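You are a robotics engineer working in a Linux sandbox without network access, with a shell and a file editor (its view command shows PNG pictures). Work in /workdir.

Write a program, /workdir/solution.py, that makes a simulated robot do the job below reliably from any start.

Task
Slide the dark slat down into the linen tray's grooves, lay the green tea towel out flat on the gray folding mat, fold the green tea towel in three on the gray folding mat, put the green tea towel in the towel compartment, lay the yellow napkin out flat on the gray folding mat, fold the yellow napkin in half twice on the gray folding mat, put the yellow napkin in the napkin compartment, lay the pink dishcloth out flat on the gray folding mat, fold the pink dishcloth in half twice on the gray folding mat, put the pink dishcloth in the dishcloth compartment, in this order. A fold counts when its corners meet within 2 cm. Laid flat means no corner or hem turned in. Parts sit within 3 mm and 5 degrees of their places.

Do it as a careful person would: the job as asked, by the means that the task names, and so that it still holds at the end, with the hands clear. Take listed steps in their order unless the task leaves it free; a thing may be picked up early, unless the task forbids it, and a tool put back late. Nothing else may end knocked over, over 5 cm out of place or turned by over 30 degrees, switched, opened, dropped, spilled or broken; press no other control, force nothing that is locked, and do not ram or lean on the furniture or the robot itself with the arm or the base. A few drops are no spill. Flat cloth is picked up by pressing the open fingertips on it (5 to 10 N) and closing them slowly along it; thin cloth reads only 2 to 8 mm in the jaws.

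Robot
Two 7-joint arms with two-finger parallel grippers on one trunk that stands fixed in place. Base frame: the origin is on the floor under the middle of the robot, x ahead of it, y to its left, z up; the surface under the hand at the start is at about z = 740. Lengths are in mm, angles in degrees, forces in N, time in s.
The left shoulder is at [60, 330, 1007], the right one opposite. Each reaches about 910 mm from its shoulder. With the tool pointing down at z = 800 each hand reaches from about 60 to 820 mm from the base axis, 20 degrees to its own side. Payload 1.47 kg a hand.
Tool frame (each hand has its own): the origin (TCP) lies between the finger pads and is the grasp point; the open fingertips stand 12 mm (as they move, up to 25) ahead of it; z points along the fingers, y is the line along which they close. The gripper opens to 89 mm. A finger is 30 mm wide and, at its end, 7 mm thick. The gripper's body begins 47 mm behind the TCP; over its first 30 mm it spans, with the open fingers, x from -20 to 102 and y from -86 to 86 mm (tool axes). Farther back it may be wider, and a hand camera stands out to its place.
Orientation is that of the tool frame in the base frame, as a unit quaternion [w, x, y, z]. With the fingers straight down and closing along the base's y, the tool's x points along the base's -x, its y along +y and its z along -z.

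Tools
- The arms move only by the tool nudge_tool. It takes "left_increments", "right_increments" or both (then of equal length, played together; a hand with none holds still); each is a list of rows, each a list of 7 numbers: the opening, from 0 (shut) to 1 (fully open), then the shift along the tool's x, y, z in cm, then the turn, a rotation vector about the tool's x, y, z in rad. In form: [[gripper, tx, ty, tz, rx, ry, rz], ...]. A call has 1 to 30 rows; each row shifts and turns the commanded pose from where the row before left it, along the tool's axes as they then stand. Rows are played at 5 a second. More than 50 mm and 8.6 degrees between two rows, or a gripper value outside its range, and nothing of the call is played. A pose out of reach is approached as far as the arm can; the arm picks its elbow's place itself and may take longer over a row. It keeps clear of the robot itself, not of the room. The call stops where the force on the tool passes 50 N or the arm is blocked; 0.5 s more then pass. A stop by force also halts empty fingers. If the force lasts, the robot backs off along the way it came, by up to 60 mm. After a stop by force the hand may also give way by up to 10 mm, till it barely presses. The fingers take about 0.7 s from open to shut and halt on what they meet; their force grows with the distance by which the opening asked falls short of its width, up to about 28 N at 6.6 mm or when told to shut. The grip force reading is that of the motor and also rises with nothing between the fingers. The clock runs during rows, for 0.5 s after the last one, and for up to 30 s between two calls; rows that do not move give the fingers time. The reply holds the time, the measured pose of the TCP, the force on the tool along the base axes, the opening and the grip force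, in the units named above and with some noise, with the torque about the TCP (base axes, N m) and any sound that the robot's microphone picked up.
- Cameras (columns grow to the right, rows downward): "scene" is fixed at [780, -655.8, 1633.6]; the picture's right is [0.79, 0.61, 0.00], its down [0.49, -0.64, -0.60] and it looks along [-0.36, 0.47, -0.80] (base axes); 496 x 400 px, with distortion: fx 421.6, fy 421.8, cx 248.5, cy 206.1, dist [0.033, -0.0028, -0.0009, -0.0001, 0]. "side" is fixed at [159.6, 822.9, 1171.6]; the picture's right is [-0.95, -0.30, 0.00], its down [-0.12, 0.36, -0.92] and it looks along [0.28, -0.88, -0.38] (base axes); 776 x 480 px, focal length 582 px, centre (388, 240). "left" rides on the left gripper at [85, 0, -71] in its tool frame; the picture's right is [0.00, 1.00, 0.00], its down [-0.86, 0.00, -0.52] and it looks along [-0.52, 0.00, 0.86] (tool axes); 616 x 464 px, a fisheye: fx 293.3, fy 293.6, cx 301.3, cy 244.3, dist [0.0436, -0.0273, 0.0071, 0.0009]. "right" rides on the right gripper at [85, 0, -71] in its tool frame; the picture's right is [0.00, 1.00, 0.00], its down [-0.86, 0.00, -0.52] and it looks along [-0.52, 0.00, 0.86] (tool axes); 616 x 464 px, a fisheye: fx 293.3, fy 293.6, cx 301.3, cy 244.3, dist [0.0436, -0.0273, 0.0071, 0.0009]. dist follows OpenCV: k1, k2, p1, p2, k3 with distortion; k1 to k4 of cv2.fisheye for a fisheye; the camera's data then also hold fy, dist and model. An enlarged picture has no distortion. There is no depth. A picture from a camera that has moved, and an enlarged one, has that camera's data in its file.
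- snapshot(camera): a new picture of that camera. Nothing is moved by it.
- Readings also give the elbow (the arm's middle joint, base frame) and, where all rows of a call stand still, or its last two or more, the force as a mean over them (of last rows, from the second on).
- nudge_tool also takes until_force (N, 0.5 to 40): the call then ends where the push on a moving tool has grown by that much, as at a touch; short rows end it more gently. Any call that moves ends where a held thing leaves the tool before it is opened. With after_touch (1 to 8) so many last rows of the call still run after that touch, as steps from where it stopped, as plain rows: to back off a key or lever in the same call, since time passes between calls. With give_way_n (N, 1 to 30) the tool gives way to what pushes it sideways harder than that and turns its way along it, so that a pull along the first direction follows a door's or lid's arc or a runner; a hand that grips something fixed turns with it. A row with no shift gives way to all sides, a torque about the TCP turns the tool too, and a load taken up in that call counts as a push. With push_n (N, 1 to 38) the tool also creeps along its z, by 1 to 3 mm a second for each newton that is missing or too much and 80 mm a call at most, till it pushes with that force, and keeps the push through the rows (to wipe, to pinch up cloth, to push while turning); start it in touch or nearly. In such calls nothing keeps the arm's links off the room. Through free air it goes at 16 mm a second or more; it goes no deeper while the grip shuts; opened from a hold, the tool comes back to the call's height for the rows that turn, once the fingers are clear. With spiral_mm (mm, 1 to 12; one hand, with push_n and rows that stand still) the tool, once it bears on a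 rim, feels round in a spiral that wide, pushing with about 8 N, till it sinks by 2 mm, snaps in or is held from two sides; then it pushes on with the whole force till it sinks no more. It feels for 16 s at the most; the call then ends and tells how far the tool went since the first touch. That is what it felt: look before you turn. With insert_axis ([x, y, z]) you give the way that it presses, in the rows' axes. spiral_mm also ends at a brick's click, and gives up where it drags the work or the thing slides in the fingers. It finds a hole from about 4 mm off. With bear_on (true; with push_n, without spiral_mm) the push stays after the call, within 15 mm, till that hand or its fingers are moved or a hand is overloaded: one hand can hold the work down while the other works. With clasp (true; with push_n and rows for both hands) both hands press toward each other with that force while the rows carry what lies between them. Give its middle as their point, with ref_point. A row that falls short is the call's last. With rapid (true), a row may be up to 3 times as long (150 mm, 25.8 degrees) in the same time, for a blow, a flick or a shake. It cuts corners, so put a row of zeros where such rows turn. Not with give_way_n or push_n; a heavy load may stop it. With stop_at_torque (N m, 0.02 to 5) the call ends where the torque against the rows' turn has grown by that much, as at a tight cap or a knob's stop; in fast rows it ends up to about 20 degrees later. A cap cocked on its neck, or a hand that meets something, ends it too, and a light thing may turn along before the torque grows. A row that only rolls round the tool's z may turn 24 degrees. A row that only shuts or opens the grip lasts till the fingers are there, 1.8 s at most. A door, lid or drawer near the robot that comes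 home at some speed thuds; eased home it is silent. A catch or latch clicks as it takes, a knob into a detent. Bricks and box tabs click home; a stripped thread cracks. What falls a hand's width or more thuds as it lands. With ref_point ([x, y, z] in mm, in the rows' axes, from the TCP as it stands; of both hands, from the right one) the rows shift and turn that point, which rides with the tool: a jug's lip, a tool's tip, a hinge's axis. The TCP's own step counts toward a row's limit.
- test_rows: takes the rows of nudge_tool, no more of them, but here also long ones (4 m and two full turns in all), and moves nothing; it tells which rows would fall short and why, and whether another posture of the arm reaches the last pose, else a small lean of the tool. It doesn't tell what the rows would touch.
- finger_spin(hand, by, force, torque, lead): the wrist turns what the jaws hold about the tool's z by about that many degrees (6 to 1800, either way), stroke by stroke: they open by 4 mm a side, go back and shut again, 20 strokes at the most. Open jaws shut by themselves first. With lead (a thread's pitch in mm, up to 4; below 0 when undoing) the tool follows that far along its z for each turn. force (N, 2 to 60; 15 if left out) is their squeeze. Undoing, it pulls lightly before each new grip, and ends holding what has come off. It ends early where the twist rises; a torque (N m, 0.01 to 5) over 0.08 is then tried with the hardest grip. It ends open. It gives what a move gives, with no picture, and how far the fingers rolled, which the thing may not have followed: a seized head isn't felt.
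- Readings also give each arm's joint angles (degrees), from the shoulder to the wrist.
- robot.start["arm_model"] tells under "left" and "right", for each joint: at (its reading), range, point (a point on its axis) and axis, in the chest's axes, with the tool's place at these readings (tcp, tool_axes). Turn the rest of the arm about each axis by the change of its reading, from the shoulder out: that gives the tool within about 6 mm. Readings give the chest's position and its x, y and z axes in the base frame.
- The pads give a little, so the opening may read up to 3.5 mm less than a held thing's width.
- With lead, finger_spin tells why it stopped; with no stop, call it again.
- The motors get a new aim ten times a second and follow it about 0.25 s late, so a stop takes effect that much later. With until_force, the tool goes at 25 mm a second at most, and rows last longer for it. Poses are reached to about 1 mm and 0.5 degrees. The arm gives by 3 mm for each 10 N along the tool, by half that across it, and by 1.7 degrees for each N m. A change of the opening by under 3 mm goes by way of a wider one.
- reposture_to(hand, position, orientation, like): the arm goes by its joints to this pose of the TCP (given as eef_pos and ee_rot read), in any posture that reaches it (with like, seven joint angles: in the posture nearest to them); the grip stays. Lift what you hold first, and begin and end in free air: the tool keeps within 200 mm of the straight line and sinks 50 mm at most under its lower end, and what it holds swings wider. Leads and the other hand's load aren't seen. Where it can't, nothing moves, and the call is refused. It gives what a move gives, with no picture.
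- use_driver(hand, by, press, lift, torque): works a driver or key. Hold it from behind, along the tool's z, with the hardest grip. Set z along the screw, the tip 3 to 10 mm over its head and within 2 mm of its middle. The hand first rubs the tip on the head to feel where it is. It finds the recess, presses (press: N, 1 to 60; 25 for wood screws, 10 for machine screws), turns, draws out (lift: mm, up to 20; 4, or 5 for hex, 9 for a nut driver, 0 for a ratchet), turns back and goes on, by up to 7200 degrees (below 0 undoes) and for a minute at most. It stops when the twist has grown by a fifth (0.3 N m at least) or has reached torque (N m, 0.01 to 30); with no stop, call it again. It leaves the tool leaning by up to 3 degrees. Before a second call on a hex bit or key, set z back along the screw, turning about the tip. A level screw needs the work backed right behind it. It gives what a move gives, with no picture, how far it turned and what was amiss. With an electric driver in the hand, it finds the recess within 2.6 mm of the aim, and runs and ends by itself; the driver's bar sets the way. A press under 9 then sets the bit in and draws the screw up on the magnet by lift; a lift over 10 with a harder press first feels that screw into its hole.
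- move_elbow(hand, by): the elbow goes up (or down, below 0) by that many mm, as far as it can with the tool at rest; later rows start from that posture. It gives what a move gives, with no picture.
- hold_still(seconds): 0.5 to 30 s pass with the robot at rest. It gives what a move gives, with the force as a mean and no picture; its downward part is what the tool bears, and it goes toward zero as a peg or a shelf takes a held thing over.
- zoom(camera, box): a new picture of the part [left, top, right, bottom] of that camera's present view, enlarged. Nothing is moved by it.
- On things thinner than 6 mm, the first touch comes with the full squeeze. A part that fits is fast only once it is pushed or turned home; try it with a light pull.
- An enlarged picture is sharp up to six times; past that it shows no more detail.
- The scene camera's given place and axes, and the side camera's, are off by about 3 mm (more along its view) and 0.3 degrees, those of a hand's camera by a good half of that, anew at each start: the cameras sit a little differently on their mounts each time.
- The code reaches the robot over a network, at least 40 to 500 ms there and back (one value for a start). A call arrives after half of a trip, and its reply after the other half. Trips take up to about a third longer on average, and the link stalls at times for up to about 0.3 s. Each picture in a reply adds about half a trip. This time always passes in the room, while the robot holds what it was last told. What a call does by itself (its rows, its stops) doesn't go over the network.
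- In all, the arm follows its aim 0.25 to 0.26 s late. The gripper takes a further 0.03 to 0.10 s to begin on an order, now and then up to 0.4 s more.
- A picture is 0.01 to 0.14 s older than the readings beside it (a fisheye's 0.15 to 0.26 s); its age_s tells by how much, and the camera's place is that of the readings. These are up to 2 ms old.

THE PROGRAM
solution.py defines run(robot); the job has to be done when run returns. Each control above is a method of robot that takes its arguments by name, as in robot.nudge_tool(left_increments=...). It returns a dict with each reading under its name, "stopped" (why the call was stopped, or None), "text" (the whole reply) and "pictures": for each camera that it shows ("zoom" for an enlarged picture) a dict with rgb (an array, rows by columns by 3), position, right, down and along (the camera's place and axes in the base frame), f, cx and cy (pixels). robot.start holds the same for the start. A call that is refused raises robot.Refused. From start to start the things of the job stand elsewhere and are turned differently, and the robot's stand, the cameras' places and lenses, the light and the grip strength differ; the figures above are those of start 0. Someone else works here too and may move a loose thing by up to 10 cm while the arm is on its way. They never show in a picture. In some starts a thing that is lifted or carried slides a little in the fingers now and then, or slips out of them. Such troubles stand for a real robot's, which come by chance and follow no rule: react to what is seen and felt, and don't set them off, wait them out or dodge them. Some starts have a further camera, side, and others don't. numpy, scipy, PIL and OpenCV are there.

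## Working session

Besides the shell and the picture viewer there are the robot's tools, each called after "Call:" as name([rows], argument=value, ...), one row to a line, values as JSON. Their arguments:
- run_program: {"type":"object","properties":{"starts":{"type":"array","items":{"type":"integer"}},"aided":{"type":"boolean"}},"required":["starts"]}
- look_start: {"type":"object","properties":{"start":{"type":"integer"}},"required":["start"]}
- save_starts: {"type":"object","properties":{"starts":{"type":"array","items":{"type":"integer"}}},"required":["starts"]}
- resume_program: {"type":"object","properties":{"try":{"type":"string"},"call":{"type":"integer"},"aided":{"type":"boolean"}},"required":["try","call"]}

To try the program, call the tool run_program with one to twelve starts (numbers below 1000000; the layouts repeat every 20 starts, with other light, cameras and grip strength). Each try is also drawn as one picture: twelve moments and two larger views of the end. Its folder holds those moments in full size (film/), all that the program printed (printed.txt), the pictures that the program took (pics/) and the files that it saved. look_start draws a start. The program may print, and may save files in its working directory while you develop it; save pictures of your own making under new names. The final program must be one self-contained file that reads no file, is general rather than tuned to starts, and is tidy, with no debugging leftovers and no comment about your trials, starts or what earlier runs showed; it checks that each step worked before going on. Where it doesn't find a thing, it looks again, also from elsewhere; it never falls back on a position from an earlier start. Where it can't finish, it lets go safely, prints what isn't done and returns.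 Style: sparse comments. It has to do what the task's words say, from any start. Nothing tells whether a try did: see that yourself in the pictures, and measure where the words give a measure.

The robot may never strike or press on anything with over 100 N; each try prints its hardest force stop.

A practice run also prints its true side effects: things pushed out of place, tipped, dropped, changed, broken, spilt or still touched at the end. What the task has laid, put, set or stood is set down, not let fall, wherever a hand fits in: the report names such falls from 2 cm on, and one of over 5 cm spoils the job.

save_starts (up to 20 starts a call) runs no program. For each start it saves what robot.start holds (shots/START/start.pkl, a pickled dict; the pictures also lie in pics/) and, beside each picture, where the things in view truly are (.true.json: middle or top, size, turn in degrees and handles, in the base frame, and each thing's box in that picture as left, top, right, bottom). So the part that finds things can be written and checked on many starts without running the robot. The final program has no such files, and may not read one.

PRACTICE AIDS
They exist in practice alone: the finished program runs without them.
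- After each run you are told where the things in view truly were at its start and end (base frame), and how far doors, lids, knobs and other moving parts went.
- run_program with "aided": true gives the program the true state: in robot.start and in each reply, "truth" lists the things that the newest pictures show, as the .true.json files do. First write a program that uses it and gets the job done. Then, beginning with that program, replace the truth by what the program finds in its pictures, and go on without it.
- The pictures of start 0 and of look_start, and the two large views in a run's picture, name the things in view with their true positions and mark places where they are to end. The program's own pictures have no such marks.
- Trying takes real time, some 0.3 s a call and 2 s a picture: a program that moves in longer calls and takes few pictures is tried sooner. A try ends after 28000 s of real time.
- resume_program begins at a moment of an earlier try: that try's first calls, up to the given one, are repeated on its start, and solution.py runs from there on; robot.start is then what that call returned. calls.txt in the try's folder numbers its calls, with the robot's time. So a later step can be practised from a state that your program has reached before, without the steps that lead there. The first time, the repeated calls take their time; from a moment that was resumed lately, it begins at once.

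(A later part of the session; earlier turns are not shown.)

View /tmp/o.png

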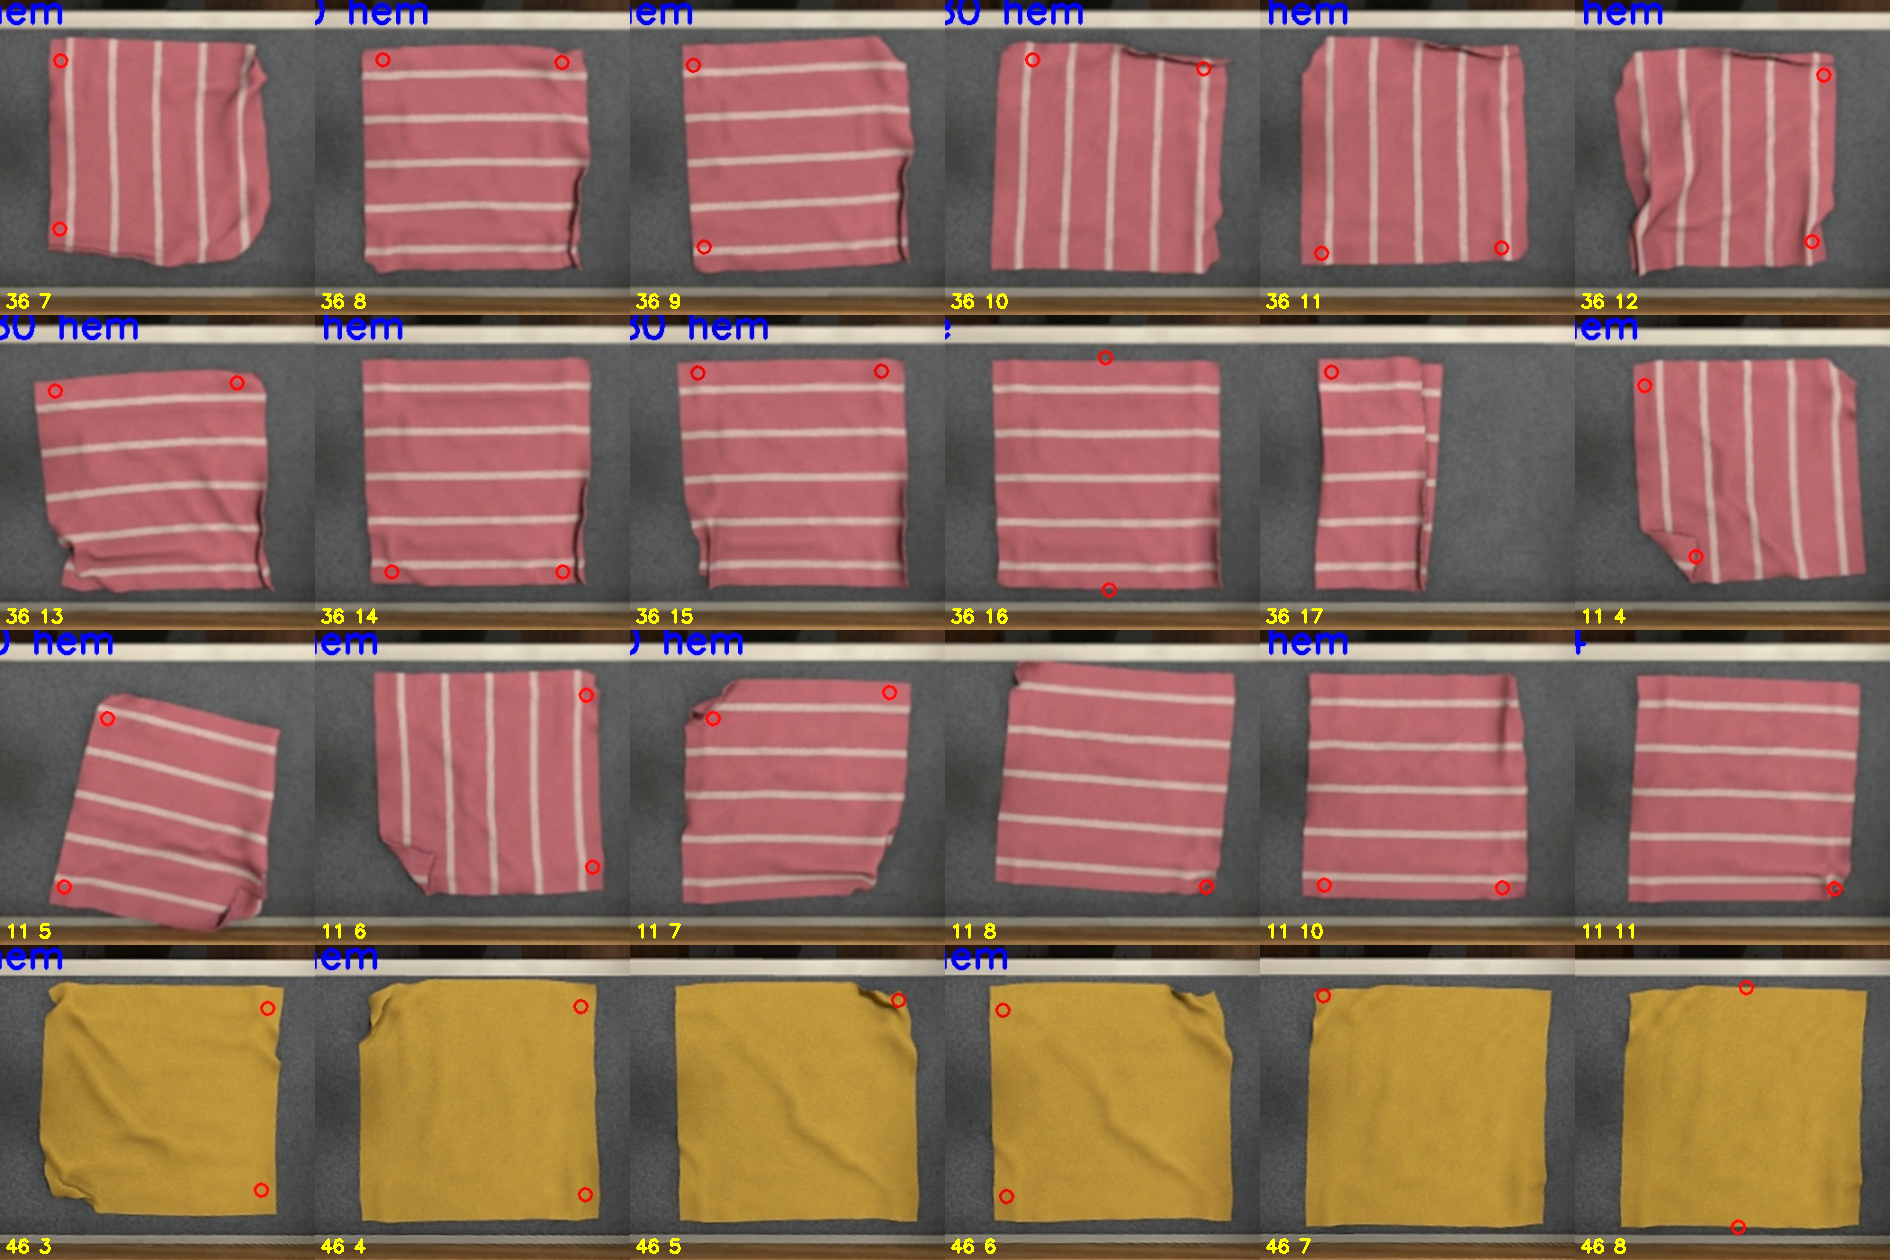

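```bash
cd /workdir; wc -l dev/p*.py; cat dev/p1_rig.py dev/p2_see.py
```

```text
  261 dev/p1_rig.py
  283 dev/p2_see.py
  127 dev/p3_hold.py
  132 dev/p4_bench.py
  344 dev/p5_slat.py
   82 dev/p6_fingers.py
  410 dev/p7_cloth.py
   28 dev/p8_run.py
   29 dev/pairs.py
 1696 total
import itertools
import math
from typing import NamedTuple

import cv2
import numpy as np
from scipy import ndimage, optimize
from scipy.spatial.transform import Rotation

HANDS = ("left", "right")
SIDE = {"left": 1, "right": -1}
OTHER = {"left": "right", "right": "left"}
SHOULDER = {"left": np.array([60.0, 330.0, 1007.0]), "right": np.array([60.0, -330.0, 1007.0])}
FULL_OPEN = 89.0
TIP = 24.3  # shut fingertips ahead of the TCP
TABLE_Z = 740.0
MAT_Z = 743.0
TRAY_FLOOR = 746.0
RIM_Z = 782.0
MAT_SIZE = (290.0, 500.0, 3.0)
TRAY_SIZE = (192.0, 714.0, 42.0)
SLAT_SIZE = (174.0, 8.0, 50.0)
WALL = 8.0
CLOTHS = {"green": (416.0, 270.0), "yellow": (260.0, 260.0), "pink": (256.0, 256.0)}


def unit(v):
    v = np.asarray(v, float)
    return v / (np.linalg.norm(v) + 1e-12)


def heading(degrees):
    return np.array([math.cos(math.radians(degrees)), math.sin(math.radians(degrees))])


def bearing(v):
    return math.degrees(math.atan2(v[1], v[0]))


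def perp(v):
    return np.array([-v[1], v[0]])


def dist(a, b):
    return float(np.linalg.norm(np.subtract(a, b)))


def wrap(degrees, period=360.0):
    return (degrees + period / 2) % period - period / 2


def tip_lead(width):
    """How much farther the fingertips stand out at this opening than when shut."""
    return math.sqrt(55.0 ** 2 - (width / 2 - 9.0) ** 2) - 54.26


class Pose(NamedTuple):
    """Place of the shut fingertips, turn about the vertical, lean of the fingers, opening."""
    x: float
    y: float
    z: float
    yaw: float
    lx: float = 0.0
    ly: float = 0.0
    w: float = 0.0

    @property
    def xy(self):
        return np.array([self.x, self.y])

    @property
    def lean(self):
        return np.array([self.lx, self.ly])

    def but(self, xy=None, lean=None, up=0.0, **fields):
        if xy is not None:
            fields.update(x=xy[0], y=xy[1])
        if lean is not None:
            fields.update(lx=lean[0], ly=lean[1])
        fields["z"] = fields.get("z", self.z) + up
        return self._replace(**fields)

    def frame(self):
        c, s = heading(self.yaw)
        axes = cv2.Rodrigues(np.radians([self.ly, -self.lx, 0.0]))[0] @ [[-c, -s, 0], [-s, c, 0], [0, 0, -1]]
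        return np.array(self[:3]) - TIP * axes[:, 2], axes


def pose_of(tcp, axes, width, near_yaw):
    z = axes[:, 2]
    lean = unit(z[:2]) * math.degrees(math.acos(np.clip(-z[2], -1, 1)))
    upright = Rotation.from_rotvec([-lean[1], lean[0], 0.0], degrees=True).as_matrix() @ axes
    yaw = near_yaw + wrap(bearing(-upright[:, 0]) - near_yaw)
    return Pose(*(tcp + TIP * z), yaw, *lean, width)


def stretch_of(hand, pose):
    """Distance from the shoulder to the wrist at this pose."""
    tcp, axes = pose.frame()
    z = axes[:, 2]
    flange = tcp - 247.0 * z - SHOULDER[hand]
    along = flange @ z
    return math.hypot(along, np.linalg.norm(flange - along * z) - 76.0)


def reaching(hand, pose, axis=None):
    """The pose, leaning (only along axis, if given) so that the arm is neither overstretched nor doubled up."""
    away = unit(pose.xy - SHOULDER[hand][:2])
    if axis is not None:
        away = axis * np.sign(axis @ away)
    for _ in range(24):
        stretch = stretch_of(hand, pose)
        if stretch > 632:
            pose = pose.but(lean=pose.lean + 2 * away)
        elif stretch < 238 and pose.lean @ away > -23:
            pose = pose.but(lean=pose.lean - 2 * away)
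        else:
            break
    return pose


def wrist_turn(hand, xy, yaw):
    """Roughly how far the last joint is from its middle, with the fingers pointing down."""
    return yaw - SIDE[hand] * 180.0 - bearing(np.subtract(xy, SHOULDER[hand][:2]))


class Setback(Exception):
    """A step went wrong in a way that a new look and a new try may mend."""


class Rig:
    """Moves the hands through waypoints and keeps their commanded poses."""

    def __init__(self, robot):
        self.robot = robot
        self.last = robot.start
        self.aim = {}
        for h in HANDS:
            yaw = SIDE[h] * self.last[h + "_joint angles"][6] - wrist_turn(h, self.last[h + "_eef_pos"][:2], 0.0)
            self.aim[h] = Pose(0, 0, 0, yaw, w=self.width(h))
            self.aim[h] = self.measured(h)

    def width(self, hand):
        return self.last[hand + "_width"]

    def force(self, hand):
        return np.array(self.last.get(hand + "_mean force", self.last[hand + "_force"]), float)

    def measured(self, hand):
        w, x, y, z = self.last[hand + "_ee_rot"]
        return pose_of(np.array(self.last[hand + "_eef_pos"], float),
                       Rotation.from_quat([x, y, z, w]).as_matrix(), self.aim[hand].w, self.aim[hand].yaw)

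    def plan(self, paths, step, turn, least):
        """Cuts the waypoints into poses, one a row, in step for both hands."""
        chain = {h: [self.aim[h]] for h in paths}
        for i in range(max(map(len, paths.values()))):
            ends = {h: (np.array(chain[h][-1], float), np.array(p[min(i, len(p) - 1)], float))
                    for h, p in paths.items()}
            pace = step[i] if isinstance(step, (list, tuple)) else step
            count = least
            for a, b in ends.values():
                swing = abs(b[3] - a[3]) + dist(a[4:6], b[4:6])
                shift = dist(a[:3], b[:3]) + TIP * math.radians(dist(a[4:6], b[4:6]))
                count = max(count, math.ceil(shift / pace), math.ceil(swing / turn))
            for h, (a, b) in ends.items():
                chain[h] += [Pose(*(a + (b - a) * k / count)) for k in range(1, count + 1)]
        return chain

    @staticmethod
    def rows(chain):
        frames = [p.frame() for p in chain]
        return [[float(np.clip(p.w / FULL_OPEN, 0, 1)), *(r0.T @ (p1 - p0) / 10).tolist(),
                 *Rotation.from_matrix(r0.T @ r1).as_rotvec().tolist()]
                for p, (p0, r0), (p1, r1) in zip(chain[1:], frames, frames[1:])]

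    def move(self, paths, step=45.0, turn=8.0, least=1, rest=0, **options):
        """Plays waypoints (a pose or a list for each hand); gives the reason if it ended early."""
        paths = {h: [reaching(h, q) for q in ([p] if isinstance(p, Pose) else p)] for h, p in paths.items()}
        chain = {h: c + c[-1:] * rest for h, c in self.plan(paths, step, turn, least).items()}
        for first in range(0, len(next(iter(chain.values()))) - 1, 30):
            part = {h: c[first:first + 31] for h, c in chain.items()}
            self.last = self.robot.nudge_tool(**{h + "_increments": self.rows(c) for h, c in part.items()}, **options)
            why = self.last["stopped"]
            self.aim.update({h: c[-1] for h, c in part.items()})
            if not why and self.astray(part):
                self.trace(part, "astray")  # DEV
                self.last = self.robot.hold_still(seconds=0.6)
                if self.astray(part):
                    self.trace(part, "astray")  # DEV
                    self.aim.update({h: self.measured(h) for h in part if np.linalg.norm(self.force(h)) < 6})
                    return "a hand could not get to its place"
            self.trace(part, why)  # DEV
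            if why:
                for h, c in part.items():
                    self.aim[h] = self.on_path(h, c) if "row's line" in why else self.measured(h)
                return why
        return None

    def on_path(self, hand, chain):
        steps = np.linspace(np.array(chain[:-1], float), np.array(chain[1:], float), 30).reshape(-1, 7)
        return Pose(*steps[np.argmin(np.linalg.norm(steps[:, :3] - self.measured(hand)[:3], axis=1))])

    def astray(self, hands):
        return any(dist(self.measured(h)[:3], self.aim[h][:3]) > 14
                   or abs(self.measured(h).yaw - self.aim[h].yaw) > 6 for h in hands)

    def tidy_arm(self, hand):
        """Brings an elbow that has swung far round back to the top."""
        if abs(self.last[hand + "_joint angles"][2]) < 95:
            return
        p = self.aim[hand]
        tcp, axes = p.frame()
        x, y, z, w = Rotation.from_matrix(axes).as_quat()
        like = [-SIDE[hand] * bearing(p.xy - SHOULDER[hand][:2]), -20, 0, 130, 0, 70,
                SIDE[hand] * wrist_turn(hand, p.xy, p.yaw)]
        try:
            self.last = self.robot.reposture_to(hand=hand, position=tcp.tolist(), orientation=[w, x, y, z], like=like)
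        except self.robot.Refused as e:
            log("REFUSED", e)  # DEV
            return
        self.trace({hand: [p]}, "reposture")  # DEV
        if self.astray([hand]):
            self.aim[hand] = self.measured(hand)

    def go(self, paths, **how):
        why = self.move(paths, **how)
        if why:
            raise Setback(why)

    def reach(self, hand, pose, step):
        """An exact move through free air: what the arm falls short is made up."""
        for _ in range(3):
            self.go({hand: pose}, step=step, rest=1)
            self.aim[hand] = pose.but(**dict(zip("xyz", self.measured(hand))))
            if dist(self.aim[hand][:3], pose[:3]) < 0.9:
                break

    def travel(self, paths, rest=0):
        """A quick move of empty hands through free air."""
        self.go(paths, step=70.0, turn=20.0, rest=rest, rapid=True)
        for h in paths if rest else ():
            aim, seen = np.array(self.aim[h]), np.array(self.measured(h))
            if dist(aim[:3], seen[:3]) > 2.5 or dist(aim[3:6], seen[3:6]) > 0.7:
                self.aim[h] = Pose(*(aim + 0.8 * (seen - aim)))

    def snapshot(self, camera):
        return self.robot.snapshot(camera=camera)["pictures"][camera]

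    def trace(self, part, why):  # DEV
        r = self.last  # DEV
        out = []  # DEV
        for h, c in part.items():  # DEV
            m = self.measured(h)  # DEV
            out.append("%s %s err %s F %s w %.1f q %s" % (h[0], np.round(c[-1]).astype(int).tolist(), np.round(np.subtract(m[:4], c[-1][:4]), 1).tolist(), self.force(h).round(1).tolist(), self.width(h), np.round(r[h + "_joint angles"]).astype(int).tolist()))  # DEV
        log("  %.1f n%d" % (r["time_s"], len(c) - 1), " | ".join(out), (why or "") and "STOP " + why + " // " + " / ".join(l for l in r["text"].split("\n") if not l.startswith(("left_", "right_", "chest", "time"))))  # DEV


def log(*a):  # DEV
    LOG.write(" ".join(str(x) for x in a) + "\n"); LOG.flush()  # DEV
LOG = open("log.txt", "w")  # DEV


def project(picture, points):
    """Pixels of a hand camera's fisheye picture at which these points show."""
    d = np.asarray(points, float) - picture["position"]
    x, y, z = d @ picture["right"], d @ picture["down"], d @ picture["along"]
    r = np.hypot(x, y) + 1e-9
    t = np.arctan2(r, z)
    scale = t * (1 + sum(k * np.minimum(t, 1.3) ** (2 * i + 2) for i, k in enumerate(picture["dist"]))) / r
    return np.stack([picture["f"] * x * scale + picture["cx"], picture["fy"] * y * scale + picture["cy"]], -1)


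def clear_part(picture, width):
    """The pixels of a hand camera that neither the gripper nor the lens's rim hides."""
    rows, cols = picture["rgb"].shape[:2]
    v, u = np.mgrid[:rows, :cols]
    u, v = np.abs(u - picture["cx"]), v - picture["cy"]
    gap = 1.25 * width
    finger = (v > 22 + 0.2 * width) & (u > gap - 12 - 0.3 * np.clip(v - 40, 0, 60)) & (u < gap + 45 + 0.9 * (v - 22))
    return (~finger & (v < 150) & (np.hypot(u, v) < 318)).astype(np.uint8)


class Plan:
    """A picture laid out on a level plane, rows along x and columns along y."""

    def __init__(self, view, centre, size, z, res=1.0):
        picture, clear, white = view
        self.origin, self.res, self.z = np.subtract(centre[:2], np.divide(size, 2)), res, z
        self.eye = np.array(picture["position"], float)
        rows, cols = (math.ceil(side / res / 4) for side in size)
        coarse = np.moveaxis(np.mgrid[:rows, :cols], 0, -1) * 4 + 1.5
        points = np.dstack([self.place(coarse), np.full((rows, cols), z)])
        uv = cv2.resize(project(picture, points).astype(np.float32), (cols * 4, rows * 4))
        self.rgb = cv2.remap(picture["rgb"], uv, None, cv2.INTER_CUBIC).astype(np.float32) / white
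        self.seen = cv2.remap(clear, uv, None, cv2.INTER_NEAREST) > 0
        level = np.log(cv2.GaussianBlur(self.rgb, (0, 0), 0.8) + 4)
        self.red, self.blue = level[..., 0] - level[..., 1], level[..., 2] - level[..., 1]
        self.light = np.exp(level[..., 1]) - 4

    def place(self, cells):
        return self.origin + np.asarray(cells, float) * self.res

    def cell(self, points):
        return (np.asarray(points, float) - self.origin) / self.res

    def sample(self, layer, points):
        cells = np.moveaxis(self.cell(points), -1, 0)
        return ndimage.map_coordinates(np.asarray(layer, np.float32), cells, order=1)

    def grid(self):
        return self.place(np.moveaxis(np.mgrid[:self.seen.shape[0], :self.seen.shape[1]], 0, -1))

    def colour(self, name):
        """Pixels surely of that colour, and pixels that may be."""
        r, b = self.red, self.blue
        if name == "green":
            sure, maybe = (r < -0.15) & (b < -0.15), r + 0.45 * b < -0.085
            maybe &= r < 0.035
        elif name == "yellow":
            sure, maybe = (b < -0.75) & (r < -0.36 * b), (b < -0.38) & (r < -0.42 * b)
        else:
            sure, maybe = (r > 0.25) & (b > -0.15), (r + 0.5 * b > 0.09) & (b > -0.2)
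        return sure & self.seen & (self.light > 12), maybe & self.seen

    def likeness(self, name):
        """From -1 to 1, how much each cell looks like that thing; 0 where it may be hidden."""
        r, b = self.red, self.blue
        dark_wood = np.minimum(r + 0.55 * b - 0.105, -0.08 - b) / 0.04
        cloth = np.any([self.colour(c)[0] for c in CLOTHS], axis=0)
        if name == "slat":
            level, hidden = dark_wood, (self.light < 22) & (np.hypot(r, b) < 0.2)
        elif name == "tray":
            level, hidden = np.minimum(r - 0.17, -0.33 - b) / 0.08, cloth | (dark_wood > 0.6)
        else:
            level, hidden = np.minimum(b + 0.055, 0.1 - np.abs(r)) / 0.04, cloth
        return np.clip(level, -1, 1) * (self.seen & ~hidden)

    def patches(self, name, least):
        """The places of the cells of each patch of at least that area that looks like the thing."""
        mask = cv2.GaussianBlur(self.likeness(name).astype(np.float32), (0, 0), 1.2 / self.res) > 0.15
        labels, count = ndimage.label(mask)
        sizes = np.bincount(labels.ravel())[1:] * self.res ** 2
        return [self.place(np.argwhere(labels == i + 1)) for i in np.argsort(-sizes) if sizes[i] >= least]

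    def shadow(self, points):
        """Where points in space show on the plane."""
        d = np.asarray(points, float) - self.eye
        return self.eye[:2] + d[..., :2] * (self.z - self.eye[2]) / np.minimum(d[..., 2:], -5.0)

    def cloth_mask(self, name):
        sure, maybe = self.colour(name)
        disc = lambda mm: cv2.getStructuringElement(cv2.MORPH_ELLIPSE, (int(mm / self.res) | 1,) * 2)
        sure = cv2.morphologyEx(sure.astype(np.uint8), cv2.MORPH_OPEN, disc(3))
        mask = ((maybe & (cv2.dilate(sure, disc(33)) > 0)) | (sure > 0)).astype(np.uint8)
        mask = cv2.morphologyEx(cv2.morphologyEx(mask, cv2.MORPH_CLOSE, disc(5)), cv2.MORPH_OPEN, disc(3))
        labels, count = ndimage.label(mask)
        if not count:
            return mask > 0
        weight = ndimage.sum(sure, labels, range(1, count + 1))
        return ndimage.binary_fill_holes(labels == 1 + np.argmax(weight)) & (weight.max() * self.res ** 2 > 300)


class Tip(NamedTuple):
    """A point of a cloth's outline, with the directions and straight lengths of its two edges."""
    at: np.ndarray
    angle: float
    inward: np.ndarray
    edges: tuple
    runs: tuple
    index: int

    @property
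    def squareness(self):
        """From 0 to 1, how much it looks like a free corner of the cloth."""
        return math.exp(-((self.angle - 90) / 22) ** 2) * min(1, min(self.runs) / 50)


class Shape:
    """A cloth's outline as seen from above, a point every millimetre."""

    def __init__(self, plan, mask):
        self.plan, self.mask = plan, mask
        self.area = mask.sum() * plan.res ** 2
        self.centre = plan.place(ndimage.center_of_mass(mask))
        self.whole = bool(plan.seen[ndimage.binary_dilation(mask, iterations=3)].all()
                          and not (mask[[0, -1]].any() or mask[:, [0, -1]].any()))
        line = max(cv2.findContours(mask.astype(np.uint8), cv2.RETR_EXTERNAL, cv2.CHAIN_APPROX_NONE)[0], key=len)
        line = ndimage.gaussian_filter1d(plan.place(line[:, 0, ::-1]), 1.5, axis=0, mode="wrap")
        if cv2.contourArea(line.astype(np.float32), True) < 0:
            line = line[::-1]
        line = np.vstack([line, line[:1]])
        along = np.r_[0, np.cumsum(np.linalg.norm(np.diff(line, axis=0), axis=1))]
        self.line = np.stack([np.interp(np.arange(int(along[-1])), along, line[:, i]) for i in (0, 1)], 1)
        self.tips, self.quad = self.find_tips(), Quad(self.line)
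        other = ((plan.red > 0.16) | (plan.red < -0.1)) & plan.seen & ~ndimage.binary_dilation(mask, iterations=4)
        self.room = ndimage.distance_transform_edt(~ndimage.binary_opening(other, iterations=2)) * plan.res

    def edge(self, way):
        """The middle of the side that faces that way, its outward direction and the length behind it."""
        c = self.quad.facing(way)
        out, middle = -perp(unit(c[1] - c[0])), (c[0] + c[1]) / 2
        near = self.line[np.abs((self.line - middle) @ perp(out)) < 16]
        return middle + out * ((near - middle) @ out).max(), out, (dist(c[0], c[3]) + dist(c[1], c[2])) / 2

    def span(self, first, last):
        way = 1 if last >= first else -1
        return self.line[np.arange(first, last + way, way) % len(self.line)]

    def run(self, index, way):
        """How far the outline goes on nearly straight."""
        for length in range(20, len(self.line) // 2, 5):
            part = self.span(index + 3 * way, index + length * way)
            if np.abs((part - part[0]) @ perp(unit(part[-1] - part[0]))).max() > 2.5 + 0.035 * length:
                break
        return length - 5

    def find_tips(self):
        ahead, back = np.roll(self.line, -16, 0) - self.line, np.roll(self.line, 16, 0) - self.line
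        cross = ahead[:, 0] * back[:, 1] - ahead[:, 1] * back[:, 0]
        angle = np.degrees(np.arctan2(cross, (ahead * back).sum(1))) % 360
        tips = []
        for i in np.flatnonzero((angle == ndimage.minimum_filter1d(angle, 31, mode="wrap")) & (angle < 150)):
            runs = self.run(i, 1), self.run(i, -1)
            lines = []
            for way, length in zip((1, -1), runs):
                part = self.span(i + 4 * way, i + min(length, 45) * way)
                axis = np.linalg.svd(part - part.mean(0))[2][0]
                lines.append((part.mean(0), axis * np.sign(axis @ (part[-1] - part[0]))))
            (p, a), (q, b) = lines
            at = p + a * ((q - p) @ perp(b)) / (a @ perp(b) + 1e-9)
            at = self.line[i] + unit(at - self.line[i]) * min(dist(at, self.line[i]), 4.0)
            opening = (bearing(b) - bearing(a)) % 360
            tips.append(Tip(at, opening, heading(bearing(a) + opening / 2), (a, b), runs, int(i)))
        return tips


def white_of(picture):
    """The camera's colour cast, from the mat: the bluest of the large gray areas in view."""
    rgb = cv2.blur(picture["rgb"], (5, 5))[:280:3, 100:-100:3].reshape(-1, 3).astype(float) + 4
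    tint = np.log(rgb[:, [0, 2]] / rgb[:, [1]])
    tint = tint[(np.linalg.norm(tint, axis=1) < 0.28) & (rgb[:, 1] > 40) & (rgb[:, 1] < 135)]
    if len(tint) < 200:
        return np.ones(3, np.float32)
    centre = np.median(tint[np.argsort(tint[:, 0] - 2 * tint[:, 1])[:max(200, len(tint) // 4)]], axis=0)
    for _ in range(3):
        centre = np.median(tint[np.linalg.norm(tint - centre, axis=1) < 0.04], axis=0)
    return np.exp([centre[0], 0.0, centre[1]]).astype(np.float32)


class Quad:
    """The four straight sides that fit an outline best, corners counter-clockwise."""

    def __init__(self, line):
        self.corners = cv2.boxPoints(cv2.minAreaRect(line.astype(np.float32))).astype(float)
        if cv2.contourArea(self.corners.astype(np.float32), True) < 0:
            self.corners = self.corners[::-1]
        for band in (30, 14, 8):
            sides = []
            for a, b in zip(self.corners, np.roll(self.corners, -1, 0)):
                along, across = (line - a) @ unit(b - a) / dist(a, b), (line - a) @ perp(unit(b - a))
                part = line[(along > 0.08) & (along < 0.92) & (np.abs(across) < band)]
                part = part if len(part) > 20 else np.array([a, b])
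                sides.append((part.mean(0), np.linalg.svd(part - part.mean(0), full_matrices=False)[2][0]))
            self.corners = np.array([p + a * ((q - p) @ perp(b)) / (a @ perp(b) + 1e-9)
                                     for (p, a), (q, b) in zip(np.roll(np.array(sides), 1, 0), sides)])
        self.centre = self.corners.mean(0)
        self.sides = np.roll(self.corners, -1, 0) - self.corners
        self.lengths = np.linalg.norm(self.sides, axis=1)
        rim = np.concatenate([c + np.linspace(0, 1, 40)[:, None] * s for c, s in zip(self.corners, self.sides)])
        self.misfit = float(np.linalg.norm(rim[:, None] - line[None, ::2], axis=2).min(1).max())

    def facing(self, way):
        """Corners (front right, front left, back left, back right) seen along that bearing."""
        first = int(np.argmax(self.sides @ heading(way + 90) / self.lengths))
        return np.roll(self.corners, -first, 0)


CORNERS = np.array(list(itertools.product((-0.5, 0.5), repeat=3)))
EDGES = np.array([(i, i | bit) for i in range(8) for bit in (1, 2, 4) if not i & bit])


class Box(NamedTuple):
    """A block in space; the columns of `axes` are its own x, y and z."""
    centre: np.ndarray
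    axes: np.ndarray
    size: tuple

    @classmethod
    def level(cls, xy, foot, yaw, size):
        return cls(np.array([*xy, foot + size[2] / 2]), Rotation.from_euler("z", yaw, degrees=True).as_matrix(), size)

    @property
    def xy(self):
        return self.centre[:2]

    @property
    def yaw(self):
        return bearing(self.axes[:, 0])

    def at(self, x=0.0, y=0.0, z=0.0):
        return self.centre + self.axes @ [x, y, z]

    def local(self, xy):
        return (np.asarray(xy, float) - self.xy) @ self.axes[:2, :2]

    def covers(self, xy, margin=0.0):
        return (np.abs(self.local(xy)) < np.array(self.size[:2]) / 2 + margin).all(-1)

    def corners(self):
        return self.centre + (CORNERS * self.size) @ self.axes.T

    def moved(self, step):
        """Shifted (mm) and turned (degrees) along and about its own axes."""
        turn = cv2.Rodrigues(np.radians(np.asarray(step[3:], float)))[0]
        return Box(self.at(*step[:3]), self.axes @ turn, self.size)

    def summed(self, plan, sums):
        """The sum of a layer over the block's silhouette, from the layer's running sums along its rows."""
        a, b = plan.cell(plan.shadow(self.corners()))[EDGES.T]
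        first, last = min(a[:, 0].min(), b[:, 0].min()), max(a[:, 0].max(), b[:, 0].max())
        rows = first + (last - first) * np.linspace(0.004, 0.996, 125)
        t = (rows[:, None] - a[:, 0]) / (b[:, 0] - a[:, 0] + 1e-9)
        cols, on = a[:, 1] + t * (b[:, 1] - a[:, 1]) + 0.5, (t >= 0) & (t <= 1)
        ends = np.r_[np.where(on, cols, 1e6).min(1), np.where(on, cols, -1e6).max(1)]
        value = ndimage.map_coordinates(sums, [np.r_[rows, rows] + 1, ends], order=1, mode="nearest")
        return (value[125:] - value[:125]).mean() * (last - first) * plan.res ** 2

    def fitted(self, plans, name, spread, rounds=2):
        """The nearby pose whose silhouettes match best, and how well, from 0 to 1; `spread` frees the six moves."""
        running = lambda layer: np.cumsum(np.pad(layer, 1), axis=1, dtype=np.float32)
        layers = [p.likeness(name) for p in plans]
        sums, free, box = [running(layer) for layer in layers], np.diag(spread)[np.flatnonzero(spread)], self
        score = lambda b, tables=sums: sum(b.summed(p, t) for p, t in zip(plans, tables))
        for k in range(rounds):
            simplex = np.vstack([np.zeros(len(free)), np.eye(len(free))]) * (-0.4) ** k
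            best = optimize.minimize(lambda x: -score(box.moved(x @ free)), simplex[0], method="Nelder-Mead",
                                     bounds=[(-6, 6)] * len(free),
                                     options=dict(initial_simplex=simplex, xatol=0.01, fatol=0.5, maxfev=400))
            box = box.moved(best.x @ free)
        wider = box._replace(size=tuple(s + 10 for s in box.size))
        alike, seen = [running(layer > 0) for layer in layers], [running(layer != 0) for layer in layers]
        inside = score(box, alike)
        return box, inside / max(score(wider, alike) + score(box, seen) - inside, 0.3 * box.size[0] * box.size[1])
```

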